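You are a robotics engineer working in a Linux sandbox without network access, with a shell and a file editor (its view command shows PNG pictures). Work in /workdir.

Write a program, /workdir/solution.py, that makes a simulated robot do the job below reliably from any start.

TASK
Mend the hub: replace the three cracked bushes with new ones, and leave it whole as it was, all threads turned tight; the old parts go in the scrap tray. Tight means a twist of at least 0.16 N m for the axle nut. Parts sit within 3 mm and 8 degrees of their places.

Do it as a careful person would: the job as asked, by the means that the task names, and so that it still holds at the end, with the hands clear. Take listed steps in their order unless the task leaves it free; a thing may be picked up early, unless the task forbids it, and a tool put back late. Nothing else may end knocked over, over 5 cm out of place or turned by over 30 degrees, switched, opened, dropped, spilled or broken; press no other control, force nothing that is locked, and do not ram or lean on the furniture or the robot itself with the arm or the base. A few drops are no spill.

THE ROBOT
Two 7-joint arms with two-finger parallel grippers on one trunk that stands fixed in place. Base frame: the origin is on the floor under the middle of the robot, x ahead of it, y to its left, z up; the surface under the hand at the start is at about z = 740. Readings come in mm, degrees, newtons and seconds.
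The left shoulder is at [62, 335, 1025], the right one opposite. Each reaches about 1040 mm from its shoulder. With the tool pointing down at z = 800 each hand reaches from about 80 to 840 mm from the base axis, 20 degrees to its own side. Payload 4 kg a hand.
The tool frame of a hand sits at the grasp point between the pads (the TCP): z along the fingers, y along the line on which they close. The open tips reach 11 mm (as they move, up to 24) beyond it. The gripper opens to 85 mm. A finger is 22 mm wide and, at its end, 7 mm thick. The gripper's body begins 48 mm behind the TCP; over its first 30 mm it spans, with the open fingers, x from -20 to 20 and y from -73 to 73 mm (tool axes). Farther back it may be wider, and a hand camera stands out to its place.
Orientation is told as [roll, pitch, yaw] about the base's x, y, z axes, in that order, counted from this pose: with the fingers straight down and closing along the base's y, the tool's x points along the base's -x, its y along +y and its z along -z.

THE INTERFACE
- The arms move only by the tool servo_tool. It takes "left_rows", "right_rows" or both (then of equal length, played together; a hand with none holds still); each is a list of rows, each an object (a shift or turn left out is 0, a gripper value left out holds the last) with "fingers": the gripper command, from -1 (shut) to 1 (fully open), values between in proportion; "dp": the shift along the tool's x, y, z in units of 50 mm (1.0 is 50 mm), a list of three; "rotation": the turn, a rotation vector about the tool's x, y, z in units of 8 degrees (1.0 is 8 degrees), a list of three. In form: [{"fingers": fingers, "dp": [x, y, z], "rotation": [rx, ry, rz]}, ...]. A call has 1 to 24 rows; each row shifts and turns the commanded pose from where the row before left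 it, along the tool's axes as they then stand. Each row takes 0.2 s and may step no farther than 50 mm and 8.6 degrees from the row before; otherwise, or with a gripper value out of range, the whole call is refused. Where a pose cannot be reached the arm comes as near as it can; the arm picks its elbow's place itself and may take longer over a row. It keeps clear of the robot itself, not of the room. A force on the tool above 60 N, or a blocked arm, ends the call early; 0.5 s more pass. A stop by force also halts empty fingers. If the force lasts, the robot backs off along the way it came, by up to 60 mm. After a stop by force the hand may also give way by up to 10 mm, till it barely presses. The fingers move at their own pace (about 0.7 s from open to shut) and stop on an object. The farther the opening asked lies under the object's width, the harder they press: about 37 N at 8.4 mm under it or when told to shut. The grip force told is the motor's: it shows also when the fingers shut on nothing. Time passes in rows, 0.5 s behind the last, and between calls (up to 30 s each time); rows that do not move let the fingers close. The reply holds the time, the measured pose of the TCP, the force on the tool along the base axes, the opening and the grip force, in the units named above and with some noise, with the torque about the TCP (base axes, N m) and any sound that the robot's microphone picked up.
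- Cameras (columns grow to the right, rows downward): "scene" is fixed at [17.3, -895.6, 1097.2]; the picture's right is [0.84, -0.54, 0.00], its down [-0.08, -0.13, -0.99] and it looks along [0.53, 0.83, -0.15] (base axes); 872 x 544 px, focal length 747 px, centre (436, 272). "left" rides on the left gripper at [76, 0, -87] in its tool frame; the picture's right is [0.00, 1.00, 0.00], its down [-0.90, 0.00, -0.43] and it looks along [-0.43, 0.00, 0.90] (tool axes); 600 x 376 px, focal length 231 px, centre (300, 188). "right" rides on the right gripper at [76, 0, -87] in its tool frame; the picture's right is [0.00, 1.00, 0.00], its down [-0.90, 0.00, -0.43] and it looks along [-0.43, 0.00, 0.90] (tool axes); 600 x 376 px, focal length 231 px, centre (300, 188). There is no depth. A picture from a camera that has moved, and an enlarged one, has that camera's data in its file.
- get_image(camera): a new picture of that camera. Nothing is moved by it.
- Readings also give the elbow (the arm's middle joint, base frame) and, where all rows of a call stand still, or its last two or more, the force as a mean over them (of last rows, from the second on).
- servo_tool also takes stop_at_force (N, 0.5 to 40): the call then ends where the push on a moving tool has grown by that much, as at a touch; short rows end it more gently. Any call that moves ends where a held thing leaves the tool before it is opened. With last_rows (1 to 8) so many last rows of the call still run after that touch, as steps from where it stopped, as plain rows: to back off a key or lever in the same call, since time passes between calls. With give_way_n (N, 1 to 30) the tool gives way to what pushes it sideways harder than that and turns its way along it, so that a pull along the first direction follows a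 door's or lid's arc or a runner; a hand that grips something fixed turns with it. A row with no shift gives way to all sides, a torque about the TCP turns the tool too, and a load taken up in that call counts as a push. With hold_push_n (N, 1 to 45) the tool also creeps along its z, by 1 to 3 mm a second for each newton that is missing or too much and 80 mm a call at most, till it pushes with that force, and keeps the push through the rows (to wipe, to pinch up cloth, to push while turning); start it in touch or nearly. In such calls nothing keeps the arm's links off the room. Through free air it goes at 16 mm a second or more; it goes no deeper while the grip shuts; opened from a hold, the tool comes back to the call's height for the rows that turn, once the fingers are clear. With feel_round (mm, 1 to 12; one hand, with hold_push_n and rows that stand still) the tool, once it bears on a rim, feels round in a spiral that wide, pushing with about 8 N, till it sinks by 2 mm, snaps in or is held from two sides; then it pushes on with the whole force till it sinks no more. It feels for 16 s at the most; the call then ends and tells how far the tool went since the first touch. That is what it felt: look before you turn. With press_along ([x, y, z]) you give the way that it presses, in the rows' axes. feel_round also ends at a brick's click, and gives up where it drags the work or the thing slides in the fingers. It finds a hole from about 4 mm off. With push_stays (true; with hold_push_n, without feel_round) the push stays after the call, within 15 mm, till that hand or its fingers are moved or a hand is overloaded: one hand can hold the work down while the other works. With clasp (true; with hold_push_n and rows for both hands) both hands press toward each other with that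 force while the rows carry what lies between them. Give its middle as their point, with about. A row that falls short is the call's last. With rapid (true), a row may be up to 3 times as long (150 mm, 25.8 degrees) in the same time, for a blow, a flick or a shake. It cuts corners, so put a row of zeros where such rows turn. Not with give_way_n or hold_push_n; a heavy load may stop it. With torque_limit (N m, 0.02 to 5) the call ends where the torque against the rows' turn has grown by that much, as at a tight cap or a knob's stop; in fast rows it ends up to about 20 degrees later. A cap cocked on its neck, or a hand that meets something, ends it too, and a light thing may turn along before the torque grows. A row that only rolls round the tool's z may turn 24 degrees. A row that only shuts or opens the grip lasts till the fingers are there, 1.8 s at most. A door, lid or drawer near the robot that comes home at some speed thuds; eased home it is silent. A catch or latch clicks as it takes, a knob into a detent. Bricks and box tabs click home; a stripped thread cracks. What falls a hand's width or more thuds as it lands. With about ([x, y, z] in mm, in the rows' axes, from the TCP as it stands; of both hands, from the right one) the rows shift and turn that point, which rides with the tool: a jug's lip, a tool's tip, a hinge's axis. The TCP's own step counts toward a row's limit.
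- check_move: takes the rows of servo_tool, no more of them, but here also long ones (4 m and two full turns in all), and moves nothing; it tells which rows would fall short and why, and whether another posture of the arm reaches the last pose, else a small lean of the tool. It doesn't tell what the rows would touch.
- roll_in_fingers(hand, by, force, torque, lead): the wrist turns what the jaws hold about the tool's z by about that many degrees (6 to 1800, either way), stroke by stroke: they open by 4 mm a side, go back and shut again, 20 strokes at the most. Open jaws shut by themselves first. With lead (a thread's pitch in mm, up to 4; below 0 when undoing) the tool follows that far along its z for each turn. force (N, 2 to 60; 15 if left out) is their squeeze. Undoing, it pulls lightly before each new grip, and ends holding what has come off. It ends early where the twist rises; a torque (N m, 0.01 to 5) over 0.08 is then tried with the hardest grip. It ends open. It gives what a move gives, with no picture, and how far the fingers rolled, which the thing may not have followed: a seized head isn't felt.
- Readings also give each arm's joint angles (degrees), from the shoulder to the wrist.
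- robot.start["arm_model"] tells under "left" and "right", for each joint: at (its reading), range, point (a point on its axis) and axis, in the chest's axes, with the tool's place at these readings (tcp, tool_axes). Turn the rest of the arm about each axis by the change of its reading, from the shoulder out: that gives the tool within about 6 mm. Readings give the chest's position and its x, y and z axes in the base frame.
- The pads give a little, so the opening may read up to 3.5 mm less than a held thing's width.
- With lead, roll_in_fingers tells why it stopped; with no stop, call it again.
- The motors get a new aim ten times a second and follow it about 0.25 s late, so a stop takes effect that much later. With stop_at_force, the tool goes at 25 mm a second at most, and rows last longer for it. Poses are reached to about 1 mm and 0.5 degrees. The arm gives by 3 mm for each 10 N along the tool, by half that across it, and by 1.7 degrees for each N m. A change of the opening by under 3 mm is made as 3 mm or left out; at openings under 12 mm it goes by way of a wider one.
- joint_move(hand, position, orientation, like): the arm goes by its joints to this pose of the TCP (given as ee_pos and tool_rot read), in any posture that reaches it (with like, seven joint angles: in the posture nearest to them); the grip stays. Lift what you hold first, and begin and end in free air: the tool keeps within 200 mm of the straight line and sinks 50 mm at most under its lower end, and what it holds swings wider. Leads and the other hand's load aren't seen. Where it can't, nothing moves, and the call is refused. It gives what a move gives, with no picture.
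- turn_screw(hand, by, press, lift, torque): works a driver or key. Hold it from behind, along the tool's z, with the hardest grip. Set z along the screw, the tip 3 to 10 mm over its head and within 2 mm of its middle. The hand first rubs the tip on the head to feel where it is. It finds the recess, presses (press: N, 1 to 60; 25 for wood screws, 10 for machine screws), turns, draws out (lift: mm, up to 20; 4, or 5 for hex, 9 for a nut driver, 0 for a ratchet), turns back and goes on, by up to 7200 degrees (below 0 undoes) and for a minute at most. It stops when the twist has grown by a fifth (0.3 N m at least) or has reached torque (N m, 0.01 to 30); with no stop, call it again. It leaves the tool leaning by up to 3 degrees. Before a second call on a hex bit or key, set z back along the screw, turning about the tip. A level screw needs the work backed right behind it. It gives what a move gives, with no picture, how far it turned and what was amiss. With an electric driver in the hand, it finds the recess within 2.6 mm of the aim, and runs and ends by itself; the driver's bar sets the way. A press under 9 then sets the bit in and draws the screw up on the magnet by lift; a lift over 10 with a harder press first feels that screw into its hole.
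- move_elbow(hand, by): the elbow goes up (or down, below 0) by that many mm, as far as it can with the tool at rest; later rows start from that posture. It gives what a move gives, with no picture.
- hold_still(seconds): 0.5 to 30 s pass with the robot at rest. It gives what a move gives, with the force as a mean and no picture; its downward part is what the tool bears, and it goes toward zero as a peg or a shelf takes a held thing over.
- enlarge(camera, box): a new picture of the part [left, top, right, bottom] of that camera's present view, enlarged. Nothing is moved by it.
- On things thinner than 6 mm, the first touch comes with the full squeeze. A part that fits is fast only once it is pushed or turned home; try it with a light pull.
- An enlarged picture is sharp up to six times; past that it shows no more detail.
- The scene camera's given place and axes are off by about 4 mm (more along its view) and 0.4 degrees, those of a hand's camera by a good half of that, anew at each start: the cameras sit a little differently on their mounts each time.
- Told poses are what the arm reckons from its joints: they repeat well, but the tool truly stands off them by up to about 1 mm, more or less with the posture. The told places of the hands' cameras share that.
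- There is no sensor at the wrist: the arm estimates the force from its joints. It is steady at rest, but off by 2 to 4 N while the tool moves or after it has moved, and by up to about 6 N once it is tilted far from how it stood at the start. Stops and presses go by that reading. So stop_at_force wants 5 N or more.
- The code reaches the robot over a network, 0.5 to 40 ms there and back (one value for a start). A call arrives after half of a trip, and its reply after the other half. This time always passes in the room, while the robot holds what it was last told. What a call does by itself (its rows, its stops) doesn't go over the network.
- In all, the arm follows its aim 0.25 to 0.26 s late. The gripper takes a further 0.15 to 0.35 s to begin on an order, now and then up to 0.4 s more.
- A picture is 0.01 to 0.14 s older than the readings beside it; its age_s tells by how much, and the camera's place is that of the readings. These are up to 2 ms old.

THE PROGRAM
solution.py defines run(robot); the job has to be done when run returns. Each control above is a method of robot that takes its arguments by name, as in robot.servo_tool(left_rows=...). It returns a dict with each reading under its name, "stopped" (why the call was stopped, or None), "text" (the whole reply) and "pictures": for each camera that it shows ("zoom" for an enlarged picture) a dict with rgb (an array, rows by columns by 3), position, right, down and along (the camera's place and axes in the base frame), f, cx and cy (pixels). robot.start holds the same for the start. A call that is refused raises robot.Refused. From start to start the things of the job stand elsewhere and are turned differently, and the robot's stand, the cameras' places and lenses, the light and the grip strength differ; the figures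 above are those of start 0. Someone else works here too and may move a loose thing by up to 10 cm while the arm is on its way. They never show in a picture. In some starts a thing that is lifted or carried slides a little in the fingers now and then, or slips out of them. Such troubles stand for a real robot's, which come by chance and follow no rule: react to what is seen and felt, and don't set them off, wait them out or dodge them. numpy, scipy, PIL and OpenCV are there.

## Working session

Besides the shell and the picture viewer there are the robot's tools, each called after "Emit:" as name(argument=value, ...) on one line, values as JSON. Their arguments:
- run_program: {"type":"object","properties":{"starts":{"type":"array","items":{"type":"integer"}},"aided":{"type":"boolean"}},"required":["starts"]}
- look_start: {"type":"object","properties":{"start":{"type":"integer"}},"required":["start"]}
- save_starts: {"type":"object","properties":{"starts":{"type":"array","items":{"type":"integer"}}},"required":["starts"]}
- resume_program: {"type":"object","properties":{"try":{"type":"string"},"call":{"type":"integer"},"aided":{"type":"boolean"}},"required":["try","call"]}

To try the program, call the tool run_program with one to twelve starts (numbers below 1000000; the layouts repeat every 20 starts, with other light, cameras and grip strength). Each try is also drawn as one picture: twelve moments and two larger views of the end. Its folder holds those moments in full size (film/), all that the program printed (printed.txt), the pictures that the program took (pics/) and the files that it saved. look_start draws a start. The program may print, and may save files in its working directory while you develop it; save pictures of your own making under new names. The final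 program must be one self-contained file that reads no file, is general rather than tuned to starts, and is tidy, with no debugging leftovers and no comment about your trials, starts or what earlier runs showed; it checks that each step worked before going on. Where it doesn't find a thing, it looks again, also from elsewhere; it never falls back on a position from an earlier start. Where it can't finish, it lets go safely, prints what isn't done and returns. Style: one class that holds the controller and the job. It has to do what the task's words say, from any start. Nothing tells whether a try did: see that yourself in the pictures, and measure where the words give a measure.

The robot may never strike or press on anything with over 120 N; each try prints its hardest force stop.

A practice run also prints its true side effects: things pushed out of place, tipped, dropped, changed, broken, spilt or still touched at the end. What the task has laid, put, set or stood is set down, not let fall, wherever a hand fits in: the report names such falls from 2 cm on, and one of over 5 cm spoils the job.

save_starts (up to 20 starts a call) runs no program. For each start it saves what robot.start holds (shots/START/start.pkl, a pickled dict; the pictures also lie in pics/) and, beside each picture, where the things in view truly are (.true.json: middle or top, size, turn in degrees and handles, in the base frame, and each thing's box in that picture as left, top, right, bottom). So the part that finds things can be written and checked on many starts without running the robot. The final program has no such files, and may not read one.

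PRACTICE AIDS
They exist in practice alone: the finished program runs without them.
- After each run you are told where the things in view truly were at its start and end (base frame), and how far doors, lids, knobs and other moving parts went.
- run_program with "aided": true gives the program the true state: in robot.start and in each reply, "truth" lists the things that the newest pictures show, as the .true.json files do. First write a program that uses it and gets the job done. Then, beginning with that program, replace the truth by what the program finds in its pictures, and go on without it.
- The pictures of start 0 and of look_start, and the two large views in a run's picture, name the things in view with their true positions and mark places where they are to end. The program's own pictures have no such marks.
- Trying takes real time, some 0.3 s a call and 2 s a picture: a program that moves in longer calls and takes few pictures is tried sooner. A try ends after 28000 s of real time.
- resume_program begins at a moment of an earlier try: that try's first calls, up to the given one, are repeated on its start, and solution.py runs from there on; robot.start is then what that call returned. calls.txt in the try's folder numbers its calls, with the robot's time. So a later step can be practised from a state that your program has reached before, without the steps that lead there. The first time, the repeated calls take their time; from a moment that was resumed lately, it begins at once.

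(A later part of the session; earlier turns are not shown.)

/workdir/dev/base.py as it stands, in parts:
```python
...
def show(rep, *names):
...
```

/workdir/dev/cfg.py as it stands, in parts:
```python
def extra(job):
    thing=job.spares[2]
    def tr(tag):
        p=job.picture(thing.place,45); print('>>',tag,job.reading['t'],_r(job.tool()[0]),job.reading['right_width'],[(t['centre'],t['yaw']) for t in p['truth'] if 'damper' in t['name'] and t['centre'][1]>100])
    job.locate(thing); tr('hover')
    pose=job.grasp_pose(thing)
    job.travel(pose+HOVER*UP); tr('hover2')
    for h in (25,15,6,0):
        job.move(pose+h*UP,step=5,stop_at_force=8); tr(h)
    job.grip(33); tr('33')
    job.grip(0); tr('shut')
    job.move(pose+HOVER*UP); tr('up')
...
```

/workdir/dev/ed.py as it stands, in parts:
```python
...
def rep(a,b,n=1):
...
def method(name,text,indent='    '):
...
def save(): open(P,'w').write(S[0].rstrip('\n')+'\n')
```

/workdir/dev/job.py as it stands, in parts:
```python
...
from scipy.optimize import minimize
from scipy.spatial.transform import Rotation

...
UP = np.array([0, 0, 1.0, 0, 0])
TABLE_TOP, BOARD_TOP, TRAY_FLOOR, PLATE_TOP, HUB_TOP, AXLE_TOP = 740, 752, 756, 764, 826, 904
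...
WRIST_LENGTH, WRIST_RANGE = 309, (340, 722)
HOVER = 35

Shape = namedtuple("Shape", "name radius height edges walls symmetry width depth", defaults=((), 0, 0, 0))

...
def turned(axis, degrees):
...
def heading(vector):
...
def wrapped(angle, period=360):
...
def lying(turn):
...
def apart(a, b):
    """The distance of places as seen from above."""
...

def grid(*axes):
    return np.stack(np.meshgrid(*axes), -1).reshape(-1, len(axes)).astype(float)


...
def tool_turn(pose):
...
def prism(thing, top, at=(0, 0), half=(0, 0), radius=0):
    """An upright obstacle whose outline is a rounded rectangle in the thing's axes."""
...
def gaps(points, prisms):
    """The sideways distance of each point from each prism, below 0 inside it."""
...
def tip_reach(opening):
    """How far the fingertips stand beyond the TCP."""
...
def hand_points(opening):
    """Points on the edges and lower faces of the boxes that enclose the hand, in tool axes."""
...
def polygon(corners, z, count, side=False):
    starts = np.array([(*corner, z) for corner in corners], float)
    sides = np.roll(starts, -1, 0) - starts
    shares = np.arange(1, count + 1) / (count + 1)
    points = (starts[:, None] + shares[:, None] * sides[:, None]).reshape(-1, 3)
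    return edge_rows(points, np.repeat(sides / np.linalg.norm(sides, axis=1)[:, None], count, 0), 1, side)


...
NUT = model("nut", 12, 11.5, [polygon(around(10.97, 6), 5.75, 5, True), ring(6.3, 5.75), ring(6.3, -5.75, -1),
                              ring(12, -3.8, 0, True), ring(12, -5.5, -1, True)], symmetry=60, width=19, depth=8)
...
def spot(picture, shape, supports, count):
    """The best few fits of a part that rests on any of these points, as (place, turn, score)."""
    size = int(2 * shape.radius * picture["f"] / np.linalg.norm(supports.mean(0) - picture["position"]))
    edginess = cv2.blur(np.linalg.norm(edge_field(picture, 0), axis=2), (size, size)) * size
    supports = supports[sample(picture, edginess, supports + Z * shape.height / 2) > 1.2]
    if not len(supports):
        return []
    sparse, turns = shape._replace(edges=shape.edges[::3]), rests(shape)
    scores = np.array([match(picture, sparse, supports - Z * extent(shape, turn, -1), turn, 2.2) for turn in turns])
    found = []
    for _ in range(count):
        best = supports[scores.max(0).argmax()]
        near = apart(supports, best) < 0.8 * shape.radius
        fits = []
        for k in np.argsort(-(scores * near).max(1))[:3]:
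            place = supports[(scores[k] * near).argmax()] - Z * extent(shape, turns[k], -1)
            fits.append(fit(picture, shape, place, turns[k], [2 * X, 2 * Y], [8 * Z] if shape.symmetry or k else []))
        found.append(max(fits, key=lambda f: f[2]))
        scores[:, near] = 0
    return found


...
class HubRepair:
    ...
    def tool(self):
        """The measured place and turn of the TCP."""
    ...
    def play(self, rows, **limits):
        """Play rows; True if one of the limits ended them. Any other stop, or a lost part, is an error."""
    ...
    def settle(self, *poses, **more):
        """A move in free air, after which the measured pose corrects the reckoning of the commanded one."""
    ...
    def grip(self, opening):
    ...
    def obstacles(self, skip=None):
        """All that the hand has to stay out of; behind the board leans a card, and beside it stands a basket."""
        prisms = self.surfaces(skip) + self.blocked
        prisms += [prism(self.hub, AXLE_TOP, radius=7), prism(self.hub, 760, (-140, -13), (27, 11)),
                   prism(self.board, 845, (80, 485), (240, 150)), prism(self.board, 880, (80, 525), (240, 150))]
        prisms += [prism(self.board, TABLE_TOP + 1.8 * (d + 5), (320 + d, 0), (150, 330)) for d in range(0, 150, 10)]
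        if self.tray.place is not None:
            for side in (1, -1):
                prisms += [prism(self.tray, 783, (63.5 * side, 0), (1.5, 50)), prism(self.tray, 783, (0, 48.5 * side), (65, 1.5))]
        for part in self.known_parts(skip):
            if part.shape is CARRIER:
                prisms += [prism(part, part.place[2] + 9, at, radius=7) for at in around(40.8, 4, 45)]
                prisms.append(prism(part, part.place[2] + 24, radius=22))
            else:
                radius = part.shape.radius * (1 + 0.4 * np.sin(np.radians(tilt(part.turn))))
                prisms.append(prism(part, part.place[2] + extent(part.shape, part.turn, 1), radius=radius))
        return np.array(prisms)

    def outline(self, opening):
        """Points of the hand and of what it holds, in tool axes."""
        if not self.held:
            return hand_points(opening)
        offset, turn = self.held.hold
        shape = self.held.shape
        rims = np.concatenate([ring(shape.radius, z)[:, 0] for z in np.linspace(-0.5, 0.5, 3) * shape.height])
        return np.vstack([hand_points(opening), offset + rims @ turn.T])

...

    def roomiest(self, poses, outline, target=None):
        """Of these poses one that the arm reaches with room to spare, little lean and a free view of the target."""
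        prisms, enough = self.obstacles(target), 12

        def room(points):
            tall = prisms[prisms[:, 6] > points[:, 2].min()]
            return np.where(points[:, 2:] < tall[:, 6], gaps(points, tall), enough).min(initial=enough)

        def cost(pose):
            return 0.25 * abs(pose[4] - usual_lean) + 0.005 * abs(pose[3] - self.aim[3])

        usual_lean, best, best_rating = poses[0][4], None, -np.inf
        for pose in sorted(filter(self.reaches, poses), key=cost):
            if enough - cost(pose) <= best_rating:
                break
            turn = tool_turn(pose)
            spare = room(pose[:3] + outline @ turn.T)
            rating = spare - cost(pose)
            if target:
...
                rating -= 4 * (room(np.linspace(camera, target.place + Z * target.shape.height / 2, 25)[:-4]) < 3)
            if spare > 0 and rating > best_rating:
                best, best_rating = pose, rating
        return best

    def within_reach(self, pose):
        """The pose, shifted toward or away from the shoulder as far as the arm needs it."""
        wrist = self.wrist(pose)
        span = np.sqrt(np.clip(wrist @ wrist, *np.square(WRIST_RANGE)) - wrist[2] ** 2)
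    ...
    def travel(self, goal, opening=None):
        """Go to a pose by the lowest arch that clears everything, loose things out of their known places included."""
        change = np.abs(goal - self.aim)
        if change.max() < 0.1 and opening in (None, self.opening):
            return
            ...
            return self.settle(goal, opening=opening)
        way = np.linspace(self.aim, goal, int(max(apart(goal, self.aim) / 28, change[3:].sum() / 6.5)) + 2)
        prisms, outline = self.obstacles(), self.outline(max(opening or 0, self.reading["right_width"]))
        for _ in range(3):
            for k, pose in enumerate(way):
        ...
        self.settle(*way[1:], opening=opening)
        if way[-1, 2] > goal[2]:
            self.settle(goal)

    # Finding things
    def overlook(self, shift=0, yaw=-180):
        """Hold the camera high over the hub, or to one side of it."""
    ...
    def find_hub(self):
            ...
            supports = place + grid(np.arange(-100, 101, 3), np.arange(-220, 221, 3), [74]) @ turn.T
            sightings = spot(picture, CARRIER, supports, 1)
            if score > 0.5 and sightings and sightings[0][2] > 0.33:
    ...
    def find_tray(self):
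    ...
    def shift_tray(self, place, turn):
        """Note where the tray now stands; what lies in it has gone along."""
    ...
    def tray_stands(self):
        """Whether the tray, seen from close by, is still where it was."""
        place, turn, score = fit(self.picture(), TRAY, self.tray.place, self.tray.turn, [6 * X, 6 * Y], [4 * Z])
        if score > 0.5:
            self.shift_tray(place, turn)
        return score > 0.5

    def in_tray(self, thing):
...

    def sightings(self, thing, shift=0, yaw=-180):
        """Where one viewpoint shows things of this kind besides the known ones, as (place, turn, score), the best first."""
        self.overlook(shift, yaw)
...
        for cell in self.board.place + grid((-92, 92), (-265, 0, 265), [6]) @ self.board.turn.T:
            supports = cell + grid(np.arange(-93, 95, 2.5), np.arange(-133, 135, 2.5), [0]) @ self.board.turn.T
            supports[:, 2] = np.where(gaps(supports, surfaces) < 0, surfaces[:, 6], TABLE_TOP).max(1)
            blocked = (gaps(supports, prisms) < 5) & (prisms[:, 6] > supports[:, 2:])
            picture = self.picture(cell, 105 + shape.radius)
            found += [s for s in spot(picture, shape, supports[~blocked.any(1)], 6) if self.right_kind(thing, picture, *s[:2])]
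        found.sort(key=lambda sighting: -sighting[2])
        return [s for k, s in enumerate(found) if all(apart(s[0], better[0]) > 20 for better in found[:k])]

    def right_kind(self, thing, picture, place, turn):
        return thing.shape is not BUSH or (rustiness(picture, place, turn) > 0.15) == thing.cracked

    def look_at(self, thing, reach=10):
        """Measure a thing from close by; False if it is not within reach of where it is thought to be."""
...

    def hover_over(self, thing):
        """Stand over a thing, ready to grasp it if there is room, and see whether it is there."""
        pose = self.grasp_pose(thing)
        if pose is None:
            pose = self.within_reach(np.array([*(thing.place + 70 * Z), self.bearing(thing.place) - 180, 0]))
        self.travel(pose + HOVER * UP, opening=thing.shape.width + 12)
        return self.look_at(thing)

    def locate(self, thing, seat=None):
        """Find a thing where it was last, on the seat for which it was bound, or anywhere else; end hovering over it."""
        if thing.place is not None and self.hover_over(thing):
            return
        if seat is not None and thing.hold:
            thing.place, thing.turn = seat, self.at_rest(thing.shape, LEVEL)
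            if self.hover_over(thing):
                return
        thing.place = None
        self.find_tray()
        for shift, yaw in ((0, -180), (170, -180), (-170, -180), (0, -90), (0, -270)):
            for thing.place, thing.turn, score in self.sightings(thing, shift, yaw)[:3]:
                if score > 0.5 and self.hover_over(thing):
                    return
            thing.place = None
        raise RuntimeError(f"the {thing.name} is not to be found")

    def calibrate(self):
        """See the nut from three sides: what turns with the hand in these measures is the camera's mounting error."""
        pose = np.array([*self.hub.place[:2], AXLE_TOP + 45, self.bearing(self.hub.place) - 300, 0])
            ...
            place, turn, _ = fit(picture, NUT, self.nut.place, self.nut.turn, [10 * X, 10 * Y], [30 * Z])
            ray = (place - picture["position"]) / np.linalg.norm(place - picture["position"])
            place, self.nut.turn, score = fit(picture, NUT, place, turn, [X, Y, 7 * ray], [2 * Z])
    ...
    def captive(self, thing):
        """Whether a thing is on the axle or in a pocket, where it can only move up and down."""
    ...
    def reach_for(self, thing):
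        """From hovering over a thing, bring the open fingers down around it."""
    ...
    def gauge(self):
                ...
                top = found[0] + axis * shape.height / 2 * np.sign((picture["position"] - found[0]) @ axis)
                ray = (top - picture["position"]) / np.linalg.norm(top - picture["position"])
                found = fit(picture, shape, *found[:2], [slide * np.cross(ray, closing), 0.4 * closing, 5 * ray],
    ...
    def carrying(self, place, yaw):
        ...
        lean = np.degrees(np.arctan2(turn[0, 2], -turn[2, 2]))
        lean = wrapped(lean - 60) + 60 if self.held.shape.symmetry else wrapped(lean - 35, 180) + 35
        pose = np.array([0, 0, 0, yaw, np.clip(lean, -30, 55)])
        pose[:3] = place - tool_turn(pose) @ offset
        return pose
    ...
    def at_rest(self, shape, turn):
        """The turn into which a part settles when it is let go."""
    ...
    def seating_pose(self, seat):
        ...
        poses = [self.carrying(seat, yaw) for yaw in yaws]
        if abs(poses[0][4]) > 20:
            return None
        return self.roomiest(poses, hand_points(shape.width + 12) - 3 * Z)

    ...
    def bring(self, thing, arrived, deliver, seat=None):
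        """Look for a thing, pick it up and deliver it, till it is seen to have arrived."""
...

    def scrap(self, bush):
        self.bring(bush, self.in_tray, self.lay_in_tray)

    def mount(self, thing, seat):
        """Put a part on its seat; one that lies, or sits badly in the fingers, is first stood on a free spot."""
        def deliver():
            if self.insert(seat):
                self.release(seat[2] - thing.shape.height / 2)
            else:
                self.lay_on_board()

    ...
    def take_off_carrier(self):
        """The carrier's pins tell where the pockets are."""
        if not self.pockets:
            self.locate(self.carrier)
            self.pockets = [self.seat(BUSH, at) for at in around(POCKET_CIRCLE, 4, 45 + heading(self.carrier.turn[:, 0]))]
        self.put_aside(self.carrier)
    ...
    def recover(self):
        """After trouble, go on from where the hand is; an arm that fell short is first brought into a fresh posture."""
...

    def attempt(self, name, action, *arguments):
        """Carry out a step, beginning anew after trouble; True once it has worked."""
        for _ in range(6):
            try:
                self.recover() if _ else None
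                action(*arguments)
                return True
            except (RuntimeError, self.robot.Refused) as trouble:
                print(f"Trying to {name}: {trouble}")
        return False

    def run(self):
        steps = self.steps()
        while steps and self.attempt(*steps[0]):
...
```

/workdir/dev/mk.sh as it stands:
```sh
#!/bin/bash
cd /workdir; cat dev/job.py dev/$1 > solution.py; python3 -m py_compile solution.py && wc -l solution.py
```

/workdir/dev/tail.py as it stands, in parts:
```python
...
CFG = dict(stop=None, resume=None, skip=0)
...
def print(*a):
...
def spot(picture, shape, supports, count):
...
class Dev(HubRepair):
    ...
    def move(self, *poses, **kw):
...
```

```bash
cd /workdir/dev; python3 - <<'E'
from ed import *
rep('''        """All that the hand has to stay out of; behind the board leans a card, and beside it stands a basket."""''',
    '''        """All that the hand has to stay out of, with the card that leans behind the board."""''')
rep('''        prisms += [prism(self.hub, AXLE_TOP, radius=7), prism(self.hub, 760, (-140, -13), (27, 11)),
                   prism(self.board, 845, (80, 485), (240, 150)), prism(self.board, 880, (80, 525), (240, 150))]
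''','''        prisms += [prism(self.hub, AXLE_TOP, radius=7), prism(self.hub, 760, (-140, -13), (27, 11))]
''')
rep('''    def outline(self, opening):''','''    def basket_zone(self):
        """Where the washing basket may stand; the hand enters it only when it has to, and then feeling its way."""
        return np.array([prism(self.board, 845, (80, 485), (240, 150)), prism(self.board, 880, (80, 525), (240, 150))])

    def outline(self, opening):''')
method('roomiest','''
    def roomiest(self, poses, outline, target=None):
        """Of these poses one that the arm reaches with room to spare, the first one's lean and a free view of the target."""
        obstacles, basket, enough = self.obstacles(target), self.basket_zone(), 12

        def room(points, prisms):
            tall = prisms[prisms[:, 6] > points[:, 2].min()]
            return np.where(points[:, 2:] < tall[:, 6], gaps(points, tall), enough).min(initial=enough)

        def cost(pose):
            return 0.25 * abs(pose[4] - poses[0][4]) + 0.005 * abs(pose[3] - self.aim[3])

        best, best_rating = None, -np.inf
        for pose in sorted(filter(self.reaches, poses), key=cost):
            if enough - cost(pose) <= best_rating:
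                break
            turn = tool_turn(pose)
            points = pose[:3] + outline @ turn.T
            spare = room(points, obstacles)
            rating = spare - cost(pose) - 0.3 * (enough - room(points, basket))
            if target:
                camera = pose[:3] + turn @ self.camera["position"] + HOVER * Z
                sight = np.linspace(camera, target.place + Z * target.shape.height / 2, 25)[:-4]
                rating -= 4 * (room(sight, obstacles) < 3)
            if spare > 0 and rating > best_rating:
                best, best_rating = pose, rating
        return best
''')
rep('''        prisms, outline = self.obstacles(), self.outline(max(opening or 0, self.reading["right_width"]))
''','''        prisms = np.vstack([self.obstacles(), self.basket_zone()])
        outline = self.outline(max(opening or 0, self.reading["right_width"]))
''')
rep('''        if way[-1, 2] > goal[2]:
            self.settle(goal)
''','''        if way[-1, 2] > goal[2] and self.move(goal, step=5, stop_at_force=10):
            self.move(way[-1])
            raise RuntimeError("the hand met something on its way down")
''')
method('sightings','''
    def sightings(self, thing, shift=0, yaw=-180):
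        """Where one viewpoint shows things of this kind besides the known ones, as (place, turn, score), the best first."""
        self.overlook(shift, yaw)
        shape, surfaces, prisms, found = thing.shape, np.array(self.surfaces(thing)), self.obstacles(thing), []
        tcp, axes = self.tool()
        fingers = KDTree(directions(hand_points(self.opening) - self.camera["position"]))
        for cell in self.board.place + grid((-92, 96), shift + np.array([-265, 0, 265]), [6]) @ self.board.turn.T:
            supports = cell + grid(np.arange(-95, 96, 2.5), np.arange(-133, 135, 2.5), [0]) @ self.board.turn.T
            supports[:, 2] = np.where(gaps(supports, surfaces) < 0, surfaces[:, 6], TABLE_TOP).max(1)
            blocked = ((gaps(supports, prisms) < 5) & (prisms[:, 6] > supports[:, 2:])).any(1)
            hidden = fingers.query(directions((supports - tcp) @ axes - self.camera["position"]))[0] < 0.07
            picture = self.picture(cell, 105 + shape.radius)
            found += [s for s in spot(picture, shape, supports[~blocked & ~hidden], 6) if self.right_kind(thing, picture, *s[:2])]
        found.sort(key=lambda sighting: -sighting[2])
        return [s for k, s in enumerate(found) if all(apart(s[0], better[0]) > 20 for better in found[:k])]
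''')
rep('''def grid(*axes):''','''def directions(vectors):
    return vectors / np.linalg.norm(vectors, axis=-1, keepdims=True)


def grid(*axes):''')
rep('from scipy.spatial.transform','from scipy.spatial import KDTree\nfrom scipy.spatial.transform')
rep('''    size = int(2 * shape.radius * picture["f"] / np.linalg.norm(supports.mean(0) - picture["position"]))
''','''    if not len(supports):
        return []
    size = int(2 * shape.radius * picture["f"] / np.linalg.norm(supports.mean(0) - picture["position"]))
''')
rep('ray = (place - picture["position"]) / np.linalg.norm(place - picture["position"])','ray = directions(place - picture["position"])')
rep('ray = (top - picture["position"]) / np.linalg.norm(top - picture["position"])','ray = directions(top - picture["position"])')
rep('np.repeat(sides / np.linalg.norm(sides, axis=1)[:, None], count, 0)','np.repeat(directions(sides), count, 0)')
method('hover_over','''
    def hover_over(self, thing):
        """Stand over a thing, ready to grasp it if there is room, and see whether it is there."""
        for rise in (0, 30, 70):
            pose = self.grasp_pose(thing, rise)
            if pose is not None:
                self.travel(pose + HOVER * UP, opening=thing.shape.width + 12)
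                return self.look_at(thing)
        return False
''')
method('locate','''
    def locate(self, thing, seat=None):
        """Find a thing where it was last, on the seat for which it was bound, or anywhere else; end hovering over it."""
        if thing.place is not None and self.hover_over(thing):
            return
        if seat is not None and thing.hold:
            thing.place, thing.turn = seat, self.at_rest(thing.shape, LEVEL)
            if self.hover_over(thing):
                return
        thing.place = None
        self.find_tray()
        for doubt in (0.7, 0.5):
            for shift, yaw in VIEWPOINTS:
                for thing.place, thing.turn, score in self.sightings(thing, shift, yaw)[:3]:
                    if score > doubt and self.hover_over(thing):
                        return
                thing.place = None
        raise RuntimeError(f"the {thing.name} is not to be found")
''')
rep('''HOVER = 35
''','''HOVER = 35
VIEWPOINTS = ((0, -180), (130, -270), (-130, -90), (130, -90), (-130, -270))
''')
method('grasp_pose','''
    def grasp_pose(self, thing, rise=0):
        """A pose from which to grip a thing, or None. What is not upright is taken leaning, so that it can be stood up."""
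        shape, axis = thing.shape, thing.turn[:, 2]

        def pose(lean, yaw):
            turn = tool_turn((0, 0, 0, yaw, lean))
            if lying(thing.turn):
                contact, beyond = thing.place - 0.15 * shape.height * turned(Z, yaw) @ X, 4.5
            else:
                depth = min(shape.depth * (1 + (abs(lean) > 20)), shape.height + 2.5 * self.captive(thing) - 0.5)
                contact = thing.place + Z * (shape.height - depth) / 2
                beyond = (depth / 2 - 11 * abs(turn[2, 0])) / -turn[2, 2]
            return np.array([*(contact + turn[:, 2] * (beyond - tip_reach(shape.width)) + rise * Z), yaw, lean])

        if lying(thing.turn):
            first = heading(-axis)
            choices = [((-30, -35, -20, -10, 0, 15, 30), 360 if shape is NUT else 180), ((0, 15, -15, 30, -30), 90)]
        else:
            first = heading(thing.turn[:, 1]) - 90 if shape.symmetry else self.aim[3]
            choices = [((-30,) if shape is NUT and axis[2] < 0 else (0, 8, -8, 16, -16, 28, -28), shape.symmetry or 15)]
        for leans, step in choices:
            poses = [pose(lean, yaw) for lean, yaw in grid(leans, first + np.arange(-720, 361, step))]
            best = self.roomiest(poses, hand_points(shape.width + 12), thing)
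            if best is not None:
                return best
''')
rep('''        lean = wrapped(lean - 60) + 60 if self.held.shape.symmetry else wrapped(lean - 35, 180) + 35
        pose = np.array([0, 0, 0, yaw, np.clip(lean, -30, 55)])
''','''        lean = wrapped(lean - 60) + 60 if self.held.shape.symmetry else wrapped(lean - 35, 180) + 35
        pose = np.array([0, 0, 0, yaw, np.clip(lean, -30, 55) if abs(turn[1, 2]) < 0.7 else 0])
''')
rep('''        if abs(poses[0][4]) > 20:
            return None
''','''        if abs(poses[0][4]) > 20 or lying(tool_turn(poses[0]) @ self.held.hold[1]):
            return None
''')
rep('''        if score > 0.5:
            self.shift_tray(place, turn)
        return score > 0.5
''','''        if score > 0.42:
            self.shift_tray(place, turn)
        return score > 0.42
''')
method('attempt','''
    def attempt(self, name, action, *arguments):
        """Carry out a step, beginning anew after trouble; True once it has worked."""
        for again in range(6):
            try:
                if again:
                    self.recover()
                action(*arguments)
                return True
            except (RuntimeError, self.robot.Refused) as trouble:
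                print(f"Trying to {name}: {trouble}")
        return False
''')
save()
E
echo "CFG.update(resume='/workdir/runs/023_start15/state13.pkl')" > cfg.py; ./mk.sh tail.py
cat > show.sh <<'E'
#!/bin/bash
# show.sh RUN [from-step] [to-step]
sed -n "/^== ${2:-0} /,/^== ${3:-99} /p" /workdir/runs/$1*/dev.txt | awk '/ gauge /{g=$0; next} /^      hold/{if(g)print g; g=""} {print}' | grep -v "spot#.*\[\]" | sed 's/\.0\b//g; s/^ *//; s/, / /g; s/ | true-err/ E/; s/ tyaw.*//' | cut -c1-${4:-150}
E
```

```text
1135 solution.py
```

Emit:
resume_program(try="023_start15", call=214, aided=true)

```text
start 15: the program ran to its end; ended at 667 s after 167 calls; force stops 0; side effects: none; picture: runs/025_start15/film.png
truly, at the start (base frame, mm): damper bush middle [692.0, 162.0, 754.0], turned 0.0 degrees; damper bush middle [721.0, -178.0, 765.0], turned -160.0 degrees; damper bush middle [633.0, 152.0, 753.0], turned 74.0 degrees; sprocket carrier middle [603.0, -145.0, 844.0], turned -90.0 degrees; axle collar middle [603.0, -145.0, 876.0], turned -90.0 degrees; thick washer middle [603.0, -145.0, 886.0], turned -90.0 degrees; axle nut middle [603.0, -145.0, 894.0], turned -90.0 degrees; scrap top [507.0, 32.0, 756.0], turned -38.0 degrees; scrap tray middle [507.0, 32.0, 767.0], turned -38.0 degrees
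truly, at the end (base frame, mm): sprocket carrier middle [603.0, -144.0, 844.0], turned -90.0 degrees; axle collar middle [603.0, -145.0, 876.0], turned 45.0 degrees; thick washer middle [603.0, -145.0, 886.0], turned -120.0 degrees; axle nut middle [604.0, -145.0, 894.0], turned 109.0 degrees; cracked bush middle [508.0, 33.0, 769.0], turned -90.0 degrees; cracked bush middle [479.0, 55.0, 769.0], turned 180.0 degrees; cracked bush middle [537.0, 8.0, 769.0], turned -75.0 degrees; scrap top [508.0, 33.0, 756.0], turned -38.0 degrees; rear hub middle [604.0, -145.0, 828.0], turned -90.0 degrees; rear hub board middle [578.0, -145.0, 750.0], turned -90.0 degrees; scrap tray middle [508.0, 33.0, 767.0], turned -38.0 degrees; rear hub leaflet middle [872.0, -59.0, 873.0], turned -93.0 degrees
Trying to fit new bush 3: the fingers missed the new bush # 223
Trying to put the carrier back: the carrier left the fingers # 276
The hub is mended. # 381
end call 381 t 667.0 real 257 # 381
```

```bash
cd /workdir; dev/show.sh 025 13
```

```text
== 13 fit new bush 3 call 214 t 357.8 real 0
fit#218 look_at bush [692.9 162.7 754] d [-0.1 2.3 0] yaw -269.9 tilt 90 score 0.84 E [0.9 0.7 0]
Trying to fit new bush 3: the fingers missed the new bush
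fit#225 look_at bush [695.2 158 754] d [2.3 -4.7 0] yaw 81.9 tilt 90 score 0.14 E [1.2 -35 0]
fit#228 find_tray tray [509.2 30.3 767] d [-1.6 0.2 0] yaw -37.8 tilt 0 score 0.99 E [1.2 -1.7 0]
spot#229 bush [([547 -315 766] 90 0.35 0.21) ([547 -315 766] 90 0.35 0.21) ([544 -348 766] 90 0.3 0.21) ([548 -304 766] 90 0.33 0.21)]
spot#230 bush [([606 -343 793] 90 0.47 0.01) ([716 -287 766] 90 0.43 0.22) ([673 -276 793] 90 0.46 0.23) ([679 -282 793] 90 0.5 0.24) ([716 -287 766] 
spot#231 bush [([506 -13 770] 90 0.63 0.35) ([519 -24 770] 90 0.61 0.39) ([549 -59 766] 90 0.51 0.26) ([548 -92 778] 90 0.42 0.03) ([516 -94 766] 90 0
spot#232 bush [([630 -172 839] 0 0.66 0.03) ([661 -87 778] 90 0.51 0.04) ([654 -95 840] 90 0.45 0.03) ([690 -200 766] 90 0.47 0.23) ([660 -268 793] 90
spot#233 bush [([505 -9 770] 90 0.65 0.49) ([502 -6 770] 90 0.63 0.48) ([565 19 770] 90 0.49 0.5) ([507 112 766] 90 0.48 0.53) ([538 -14 770] 90 0.4 0
spot#234 bush [([694 191 754] 90 0.94 0.03) ([690 171 753] 0 0.55 0.03) ([744 246 754] 90 0.48 0.61) ([577 50 766] 90 0.43 0.58) ([734 252 754] 90 0.5
fit#237 look_at bush [694.7 192.9 754] d [1.1 1.9 0] yaw 83.3 tilt 90 score 0.89 E [0.7 -0.1 0]
fit#246 gauge bush [459.7 -374.2 800.9] d [-0 -0 -0] yaw 83.1 tilt 175.1 score 0.96 E [0.7 -0.2 -1.1]
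hold [-2.9 0 21.4] pitch -120 -> [-2.6 -0.8 22.1] pitch -120.2
touch#249 in set_down dz 4.9 F [-1 -0.5 1]
fit#253 look_at bush [459.8 -372.2 765] d [0 2 0] yaw 83.1 tilt 0 score 0.88 E [0.8 -0.2 0]
fit#262 gauge bush [632.9 -173.5 851] d [-0 0 -0] yaw -231.6 tilt 0.1 score 0.88 E [-0.1 1.5 -1]
hold [-0.6 0 26.1] pitch 0.1 -> [-1.1 -1 27.3] pitch 0
touch#265 in insert dz 3.8 F [-1 0.7 -1.4]
fit#269 look_at bush [632.6 -173.2 823.6] d [0.1 0.2 -1.4] yaw -232.2 tilt 0 score 0.84 E [0.6 0.8 -1.4]
== 14 put the carrier back call 269 t 433.8 real 46
fit#271 look_at carrier [638.9 -338.4 776] d [-0.2 0.2 0] yaw 0 tilt 0 score 0.90 E [-0.1 0.6 0]
Trying to put the carrier back: the carrier left the fingers
fit#278 look_at carrier [640.6 -338.7 776] d [1.7 -0.3 0] yaw 0.1 tilt 0 score 0.90 E [0.6 0.3 0]
fit#286 gauge carrier [605 -145.6 941.4] d [0 0 -0] yaw 0 tilt 0.1 score 0.77 E [1 0.4 -0.6]
hold [-0 0 31.4] pitch 0 -> [0.3 -0.9 31.8] pitch -0
touch#291 in insert dz 3.5 F [0.8 -1.9 -5.4]
fit#295 look_at carrier [603.7 -144.7 843.6] d [-0.2 0.1 -0.4] yaw 0.1 tilt 0 score 0.82 E [0.7 0.3 -0.4]
== 15 put the collar back call 295 t 472.7 real 76
fit#298 look_at collar [529.2 -269.6 760] d [0 0.1 0] yaw -225.2 tilt 0 score 0.99 E [0.2 0.4 0]
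fit#305 gauge collar [604.2 -144.2 925.1] d [0 0 0] yaw -225.1 tilt 0.5 score 0.89 E [0.2 0.8 -0.9]
hold [-0.1 0 20.4] pitch -0 -> [-0.8 -0.9 21.5] pitch -0.4
touch#309 in insert dz 2.6 F [1 -1 1.1]
fit#313 look_at collar [603.5 -144.1 874.4] d [-0 0 -1.6] yaw -225.1 tilt 0 score 0.75 E [0.5 0.9 -1.6]
== 16 put the washer back call 313 t 495.6 real 94
fit#317 look_at washer [484 -312.7 754] d [0.1 0.2 0] yaw -29.9 tilt 0 score 0.97 E [1 0.3 0]
fit#325 gauge washer [604.9 -144.2 919.5] d [-0 -0 0.1] yaw -29.8 tilt 0.4 score 0.88 E [0.9 0.8 -0.5]
hold [0.7 -0 21.2] pitch 0.1 -> [0.1 -0.9 22.1] pitch -0.2
touch#328 in insert dz 3.3 F [-1.5 -2.2 0.6]
fit#332 look_at washer [603.9 -144.5 885] d [-0.3 -0.3 -1] yaw -29.4 tilt 0 score 0.85 E [0.9 0.5 -1]
== 17 tighten the nut call 332 t 518.7 real 112
fit#335 look_at nut [456 -254.6 757.8] d [0.2 0.2 0] yaw -16.4 tilt 0 score 1.00 E [1 0.4 -0.2]
fit#343 gauge nut [604.6 -144.7 924.7] d [0 0 0] yaw -16.5 tilt 0.3 score 0.74 E [0.6 0.3 -0.3]
hold [0.3 0 22.4] pitch 0 -> [0.6 -1.1 22.8] pitch -0.3
touch#346 in insert dz 3.6 F [0.4 -1.2 -0.5]
fit#350 look_at nut [603.4 -144.7 903.6] d [-1 0 -0.4] yaw -16.9 tilt 0 score 0.98 E [0.4 0.3 -0.4]
fit#373 look_at nut [604 -144.8 893.5] d [0.5 0 -0.2] yaw -41.5 tilt 0 score 0.98 E [-0 0.2 -0.5]
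== 18 see cracked bush 1 in the tray call 373 t 655.8 real 250
fit#375 look_at bush [480 54.9 769] d [-0.7 2.8 0] yaw -89.7 tilt 0 score 0.82 E [1 -0.1 0]
== 19 see cracked bush 2 in the tray call 375 t 658.3 real 252
fit#377 look_at bush [537 7.8 769] d [-1.1 0.8 0] yaw 15.6 tilt 0 score 0.86 E [0 -0.2 0]
== 20 see cracked bush 3 in the tray call 377 t 659.6 real 253
fit#379 look_at bush [508.8 33 769] d [-0.9 2.5 0] yaw 1.1 tilt 0 score 0.84 E [0.8 -0 0]
== 21 withdraw call 379 t 660.8 real 254
The hub is mended.
end call 381 t 667 real 257
```

```bash
cd /workdir; awk '/^272 /,/^279 /' runs/025*/trace.txt | cut -c1-260; awk '/^350 /,/^373 /' runs/025*/trace.txt | grep -v goal | cut -c1-260; cat runs/025*/printed.txt | tail -5; ls runs/025*
```

```text
272 servo_tool 1 [] t 436.6 p [638.8, -338.4, 841.6] r [0.0, 0.3, 89.7] F [0.7, -1.1, -2.6] w 56.7 J [-11, 49, -20, 73, 17, 61, -101]  
      settle goal [638.9, -338.4, 842.0, -270.0, 0.0] err [-0.1, 0.0, -0.4] [-0.3, 0.0, -0.3]
273 servo_tool 6 [('stop_at_force', 8)] t 438.3 p [639.5, -338.3, 813.5] r [0.1, 0.0, 90.1] F [-1.4, -1.8, -0.1] w 56.7 J [-11, 51, -20, 74, 18, 58, -102]  
      reach_for goal [638.9, -338.4, 813.0, -270.0, 0.0] err [0.6, 0.1, 0.5] [-0.0, 0.1, 0.1]
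274 servo_tool 3 [('stop_at_force', 6)] t 439.4 p [639.3, -338.2, 807.8] r [0.1, 0.0, 90.1] F [-0.4, -2.8, 0.0] w 56.7 J [-11, 52, -20, 74, 19, 57, -102]  
      reach_for goal [638.9, -338.4, 807.0, -270.0, 0.0] err [0.4, 0.2, 0.8] [-0.0, 0.1, 0.1]
275 servo_tool 1 [] t 441.0 p [638.7, -338.1, 807.5] r [0.2, 0.0, 90.1] F [0.0, -2.3, -0.7] w 44.0 J [-11, 52, -20, 74, 18, 57, -102]  
276 servo_tool 2 [] t 442.4 p [638.8, -338.4, 842.9] r [0.0, 0.0, 90.1] F [0.8, -2.7, -0.4] w 33.2 J [-11, 49, -20, 73, 17, 61, -101] stopped in row 2 (right hand): the held thing left the tool; the commanded pose is now the measured one 
277 servo_tool 1 [] t 443.6 p [638.8, -338.6, 841.7] r [0.0, 0.0, 90.1] F [1.1, -3.2, 0.3] w 56.4 J [-11, 49, -20, 73, 17, 61, -101]  
      settle goal [638.9, -338.4, 842.0, -270.0, 0.0] err [-0.1, -0.2, -0.3] [0.0, 0.0, 0.1]
279 servo_tool 1 [] t 444.6 p [640.6, -338.3, 842.4] r [-0.1, 0.0, 90.1] F [0.7, -3.2, 0.6] w 56.4 J [-11, 49, -20, 72, 17, 61, -101]  
Trying to fit new bush 3: the fingers missed the new bush # 223
Trying to put the carrier back: the carrier left the fingers # 276
The hub is mended. # 381
end call 381 t 667.0 real 257 # 381
calls.txt
dev.txt
film
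film.png
fits.pkl
mine
pics
printed.txt
solution.py
state13.pkl
state14.pkl
state15.pkl
state16.pkl
state17.pkl
state18.pkl
state19.pkl
state20.pkl
state21.pkl
trace.txt
```

View /workdir/runs/025_start15/film.png

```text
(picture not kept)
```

```bash
cd /workdir; awk '/^351 /,/^374 /' runs/025*/trace.txt | grep -v goal | sed 's/servo_tool//; s/(right hand)//; s/, / /g' | cut -c1-230; tail -30 runs/025*/calls.txt | head -12
```

```text
351  1 [] t 540.1 p [604.2 -144.7 960.0] r [0.1 -0.1 163.3] F [0.5 -0.9 -1.8] w 31.3 J [3 44 -35 63 24 79 -51]  
352  6 [('stop_at_force' 8)] t 541.8 p [603.0 -144.8 931.5] r [0.1 -0.1 163.3] F [1.1 -2.8 -0.8] w 31.3 J [3 46 -34 67 24 75 -52]  
353  3 [('stop_at_force' 6)] t 542.9 p [603.2 -144.3 925.6] r [0.1 -0.1 163.3] F [0.9 -2.2 0.2] w 31.3 J [3 46 -34 67 25 74 -52]  
354  10 [] t 546.8 p [602.8 -144.1 925.4] r [0.3 0.2 -16.7] F [0.3 -2.2 -0.4] w 31.3 J [-9 60 -72 67 55 87 111]  
355  15 [('torque_limit' 0.25)] t 553.7 p [602.8 -145.7 923.7] r [0.0 0.0 38.4] F [-2.6 -5.4 0.8] w 18.9 J [49 56 71 70 -51 86 -127]  
356  15 [] t 559.9 p [603.2 -144.6 924.2] r [0.1 -0.3 -21.0] F [-1.2 -2.0 -2.0] w 31.3 J [-9 60 -74 67 57 88 106]  
357  15 [('torque_limit' 0.25)] t 567.2 p [603.2 -145.0 922.3] r [-0.1 -0.2 38.6] F [-1.6 -6.1 1.7] w 18.9 J [48 54 67 70 -49 84 -129]  
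358  15 [] t 574.7 p [603.2 -143.0 922.7] r [0.3 0.0 -21.4] F [-0.9 -3.5 -1.3] w 31.3 J [-9 60 -74 67 57 88 106]  
359  15 [('torque_limit' 0.25)] t 580.4 p [602.7 -145.3 921.1] r [-0.1 -0.1 38.4] F [-4.1 -5.2 0.1] w 18.9 J [48 54 67 71 -49 84 -129]  
360  15 [] t 586.4 p [603.2 -144.1 921.5] r [0.5 -0.1 -21.1] F [-0.6 -2.2 -4.1] w 31.3 J [-10 61 -74 68 57 87 106]  
361  15 [('torque_limit' 0.25)] t 596.3 p [602.8 -145.5 919.3] r [-0.2 0.0 38.6] F [-2.3 -5.4 1.0] w 18.9 J [48 55 69 71 -50 85 -128]  
362  15 [] t 602.3 p [603.4 -143.7 920.2] r [0.2 -0.1 -21.2] F [-1.7 -2.6 -0.6] w 31.3 J [-8 58 -69 68 53 85 108]  
363  15 [('torque_limit' 0.25)] t 608.1 p [603.1 -145.0 918.4] r [-0.1 -0.2 38.5] F [-2.2 -3.9 -1.4] w 18.9 J [50 57 74 71 -54 87 -126]  
364  15 [] t 613.9 p [603.0 -144.2 918.3] r [0.3 -0.1 -21.2] F [0.3 -0.8 -0.8] w 31.3 J [-8 56 -64 68 49 82 110]  
365  15 [('torque_limit' 0.25)] t 619.6 p [602.5 -145.5 916.6] r [-0.2 0.0 38.7] F [-3.0 -5.6 1.3] w 18.9 J [49 55 69 71 -50 84 -128]  
366  15 [] t 625.7 p [603.0 -143.7 916.8] r [0.4 -0.2 -20.9] F [-0.9 -1.7 -1.7] w 31.3 J [-9 59 -71 68 55 85 107]  
367  15 [('torque_limit' 0.25)] t 631.5 p [602.6 -145.2 915.2] r [-0.1 -0.2 38.5] F [-3.8 -6.0 0.3] w 18.9 J [48 55 68 71 -50 84 -128]  
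368  15 [] t 637.6 p [603.2 -143.6 916.0] r [0.3 -0.2 -21.1] F [-1.8 -1.8 -3.5] w 31.3 J [-9 60 -71 68 55 85 106]  
369  15 [('torque_limit' 0.25)] t 641.1 p [603.3 -144.4 914.4] r [-0.1 0.3 -83.7] F [1.2 -2.6 -1.5] w 18.9 J [6 45 -25 69 18 71 66] stopped in row 6 : the torque grew by the amount asked; the commanded pose is now the measured one
370 roll_in_fingers 0 [('hand' 'right') ('by' 720) ('lead' 1.75) ('torque' 0.4)] t 653.5 p [603.5 -144.2 914.4] r [-0.1 0.4 -100.5] F [0.1 -1.5 -1.7] w 29.2 J [8 44 -21 69 15 70 51] the twist at the wrist rose to the torque asked 
371  2 [] t 654.4 p [602.9 -144.2 949.1] r [-0.1 0.4 -100.5] F [-0.2 -1.4 -4.1] w 29.2 J [8 42 -21 66 14 75 51]  
372  4 [] t 655.8 p [603.6 -144.4 950.3] r [0.2 0.0 -76.8] F [-1.4 -1.9 -2.2] w 32.1 J [6 43 -26 65 18 76 72]  
374  9 [] t 658.3 p [481.1 51.8 830.3] r [-0.4 0.0 -32.1] F [-0.4 -2.4 -1.9] w 40.0 J [25 52 -34 75 30 62 85]  
352 541.8 s servo_tool
353 542.9 s servo_tool
354 546.8 s servo_tool
355 553.7 s servo_tool
356 559.9 s servo_tool
357 567.2 s servo_tool
358 574.7 s servo_tool
359 580.4 s servo_tool
360 586.4 s servo_tool
361 596.3 s servo_tool
362 602.3 s servo_tool
363 608.1 s servo_tool
```

```bash
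cd /workdir/dev; cat > cfg.py <<'E'
def extra(job):
    job.locate(job.nut); job.reach_for(job.nut); job.grip(0)
    job.reading=job.robot.hold_still(seconds=1); print('>>',job.reading['right_tool_rot'],job.reading['right_ft_torque'])
    for k in range(10):
        job.play([{'rotation':[0,0,-1.5/8]},{'dp':[0,0,0]},{'dp':[0,0,0]}])
        print('>>',job.reading['right_tool_rot'],job.reading['right_ft_torque'])
CFG.update(resume='/workdir/runs/025_start15/state18.pkl',stop=18,extra=extra)
E
./mk.sh tail.py
```

```text
1135 solution.py
```

Emit:
resume_program(try="025_start15", call=373, aided=true)

```text
start 15: the program ran to its end; ended at 671 s after 17 calls; force stops 0; side effects: rh nut is still touched; picture: runs/026_start15/film.png
truly, at the start (base frame, mm): damper bush middle [692.0, 162.0, 754.0], turned 0.0 degrees; damper bush middle [721.0, -178.0, 765.0], turned -160.0 degrees; damper bush middle [633.0, 152.0, 753.0], turned 74.0 degrees; sprocket carrier middle [603.0, -145.0, 844.0], turned -90.0 degrees; axle collar middle [603.0, -145.0, 876.0], turned -90.0 degrees; thick washer middle [603.0, -145.0, 886.0], turned -90.0 degrees; axle nut middle [603.0, -145.0, 894.0], turned -90.0 degrees; scrap top [507.0, 32.0, 756.0], turned -38.0 degrees; scrap tray middle [507.0, 32.0, 767.0], turned -38.0 degrees
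truly, at the end (base frame, mm): sprocket carrier middle [604.0, -144.0, 844.0], turned -90.0 degrees; axle collar middle [604.0, -145.0, 876.0], turned 47.0 degrees; thick washer middle [604.0, -144.0, 886.0], turned -107.0 degrees; axle nut middle [604.0, -145.0, 894.0], turned 115.0 degrees; cracked bush middle [509.0, 33.0, 769.0], turned -90.0 degrees; cracked bush middle [480.0, 55.0, 769.0], turned 180.0 degrees; cracked bush middle [537.0, 8.0, 769.0], turned -75.0 degrees; scrap top [508.0, 33.0, 756.0], turned -38.0 degrees; rear hub middle [604.0, -145.0, 828.0], turned -90.0 degrees; rear hub board middle [579.0, -145.0, 750.0], turned -90.0 degrees; scrap tray middle [508.0, 33.0, 767.0], turned -38.0 degrees; rear hub leaflet middle [872.0, -59.0, 873.0], turned -93.0 degrees
end call 390 t 670.8 real 29 # 390
```

```bash
cd /workdir; grep ">>" runs/026*/dev.txt | cut -c1-250; echo "" > dev/cfg.py
```

```text
>> [-0.2, 0.1, -47.9] [0.32, 0.0, 0.06]
>> [-0.1, 0.0, -46.7] [0.36, 0.2, -0.06]
>> [-0.2, 0.1, -45.5] [0.29, 0.13, -0.08]
>> [-0.3, 0.1, -44.2] [0.7, 0.04, -0.15]
>> [0.1, -0.2, -42.7] [0.34, 0.23, -0.1]
>> [0.0, -0.1, -40.9] [0.46, 0.07, -0.22]
>> [-0.1, -0.1, -39.5] [0.45, 0.14, -0.3]
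>> [-0.1, -0.1, -37.8] [0.33, -0.08, -0.24]
>> [-0.1, -0.1, -36.6] [0.4, -0.1, -0.18]
>> [0.0, -0.1, -34.9] [0.46, -0.09, -0.09]
>> [0.0, -0.1, -33.3] [0.45, -0.1, -0.1]
```

```bash
cd /workdir/dev; python3 - <<'E'
from ed import *
rep('''    def scrap(self, bush):
        self.bring(bush, self.in_tray, self.lay_in_tray)
''','''    def scrap(self, bush):
        def arrived(_):
            if self.in_tray(bush) and not self.tray_stands():
                seen = bush.place
                self.find_tray()
                bush.place = seen
            return self.in_tray(bush)

        self.bring(bush, arrived, self.lay_in_tray)
''')
rep('''        """The carrier's pins tell where the pockets are."""
        if not self.pockets:
            self.locate(self.carrier)
''','''        """The carrier tells whether the hub has crept, and its pins where the pockets are."""
        if not self.pockets:
            self.locate(self.carrier)
            self.hub.place[:2] += 0.6 * (self.carrier.place - self.hub.place)[:2]
''')
save()
E
./mk.sh tail.py
```

```text
1143 solution.py
```

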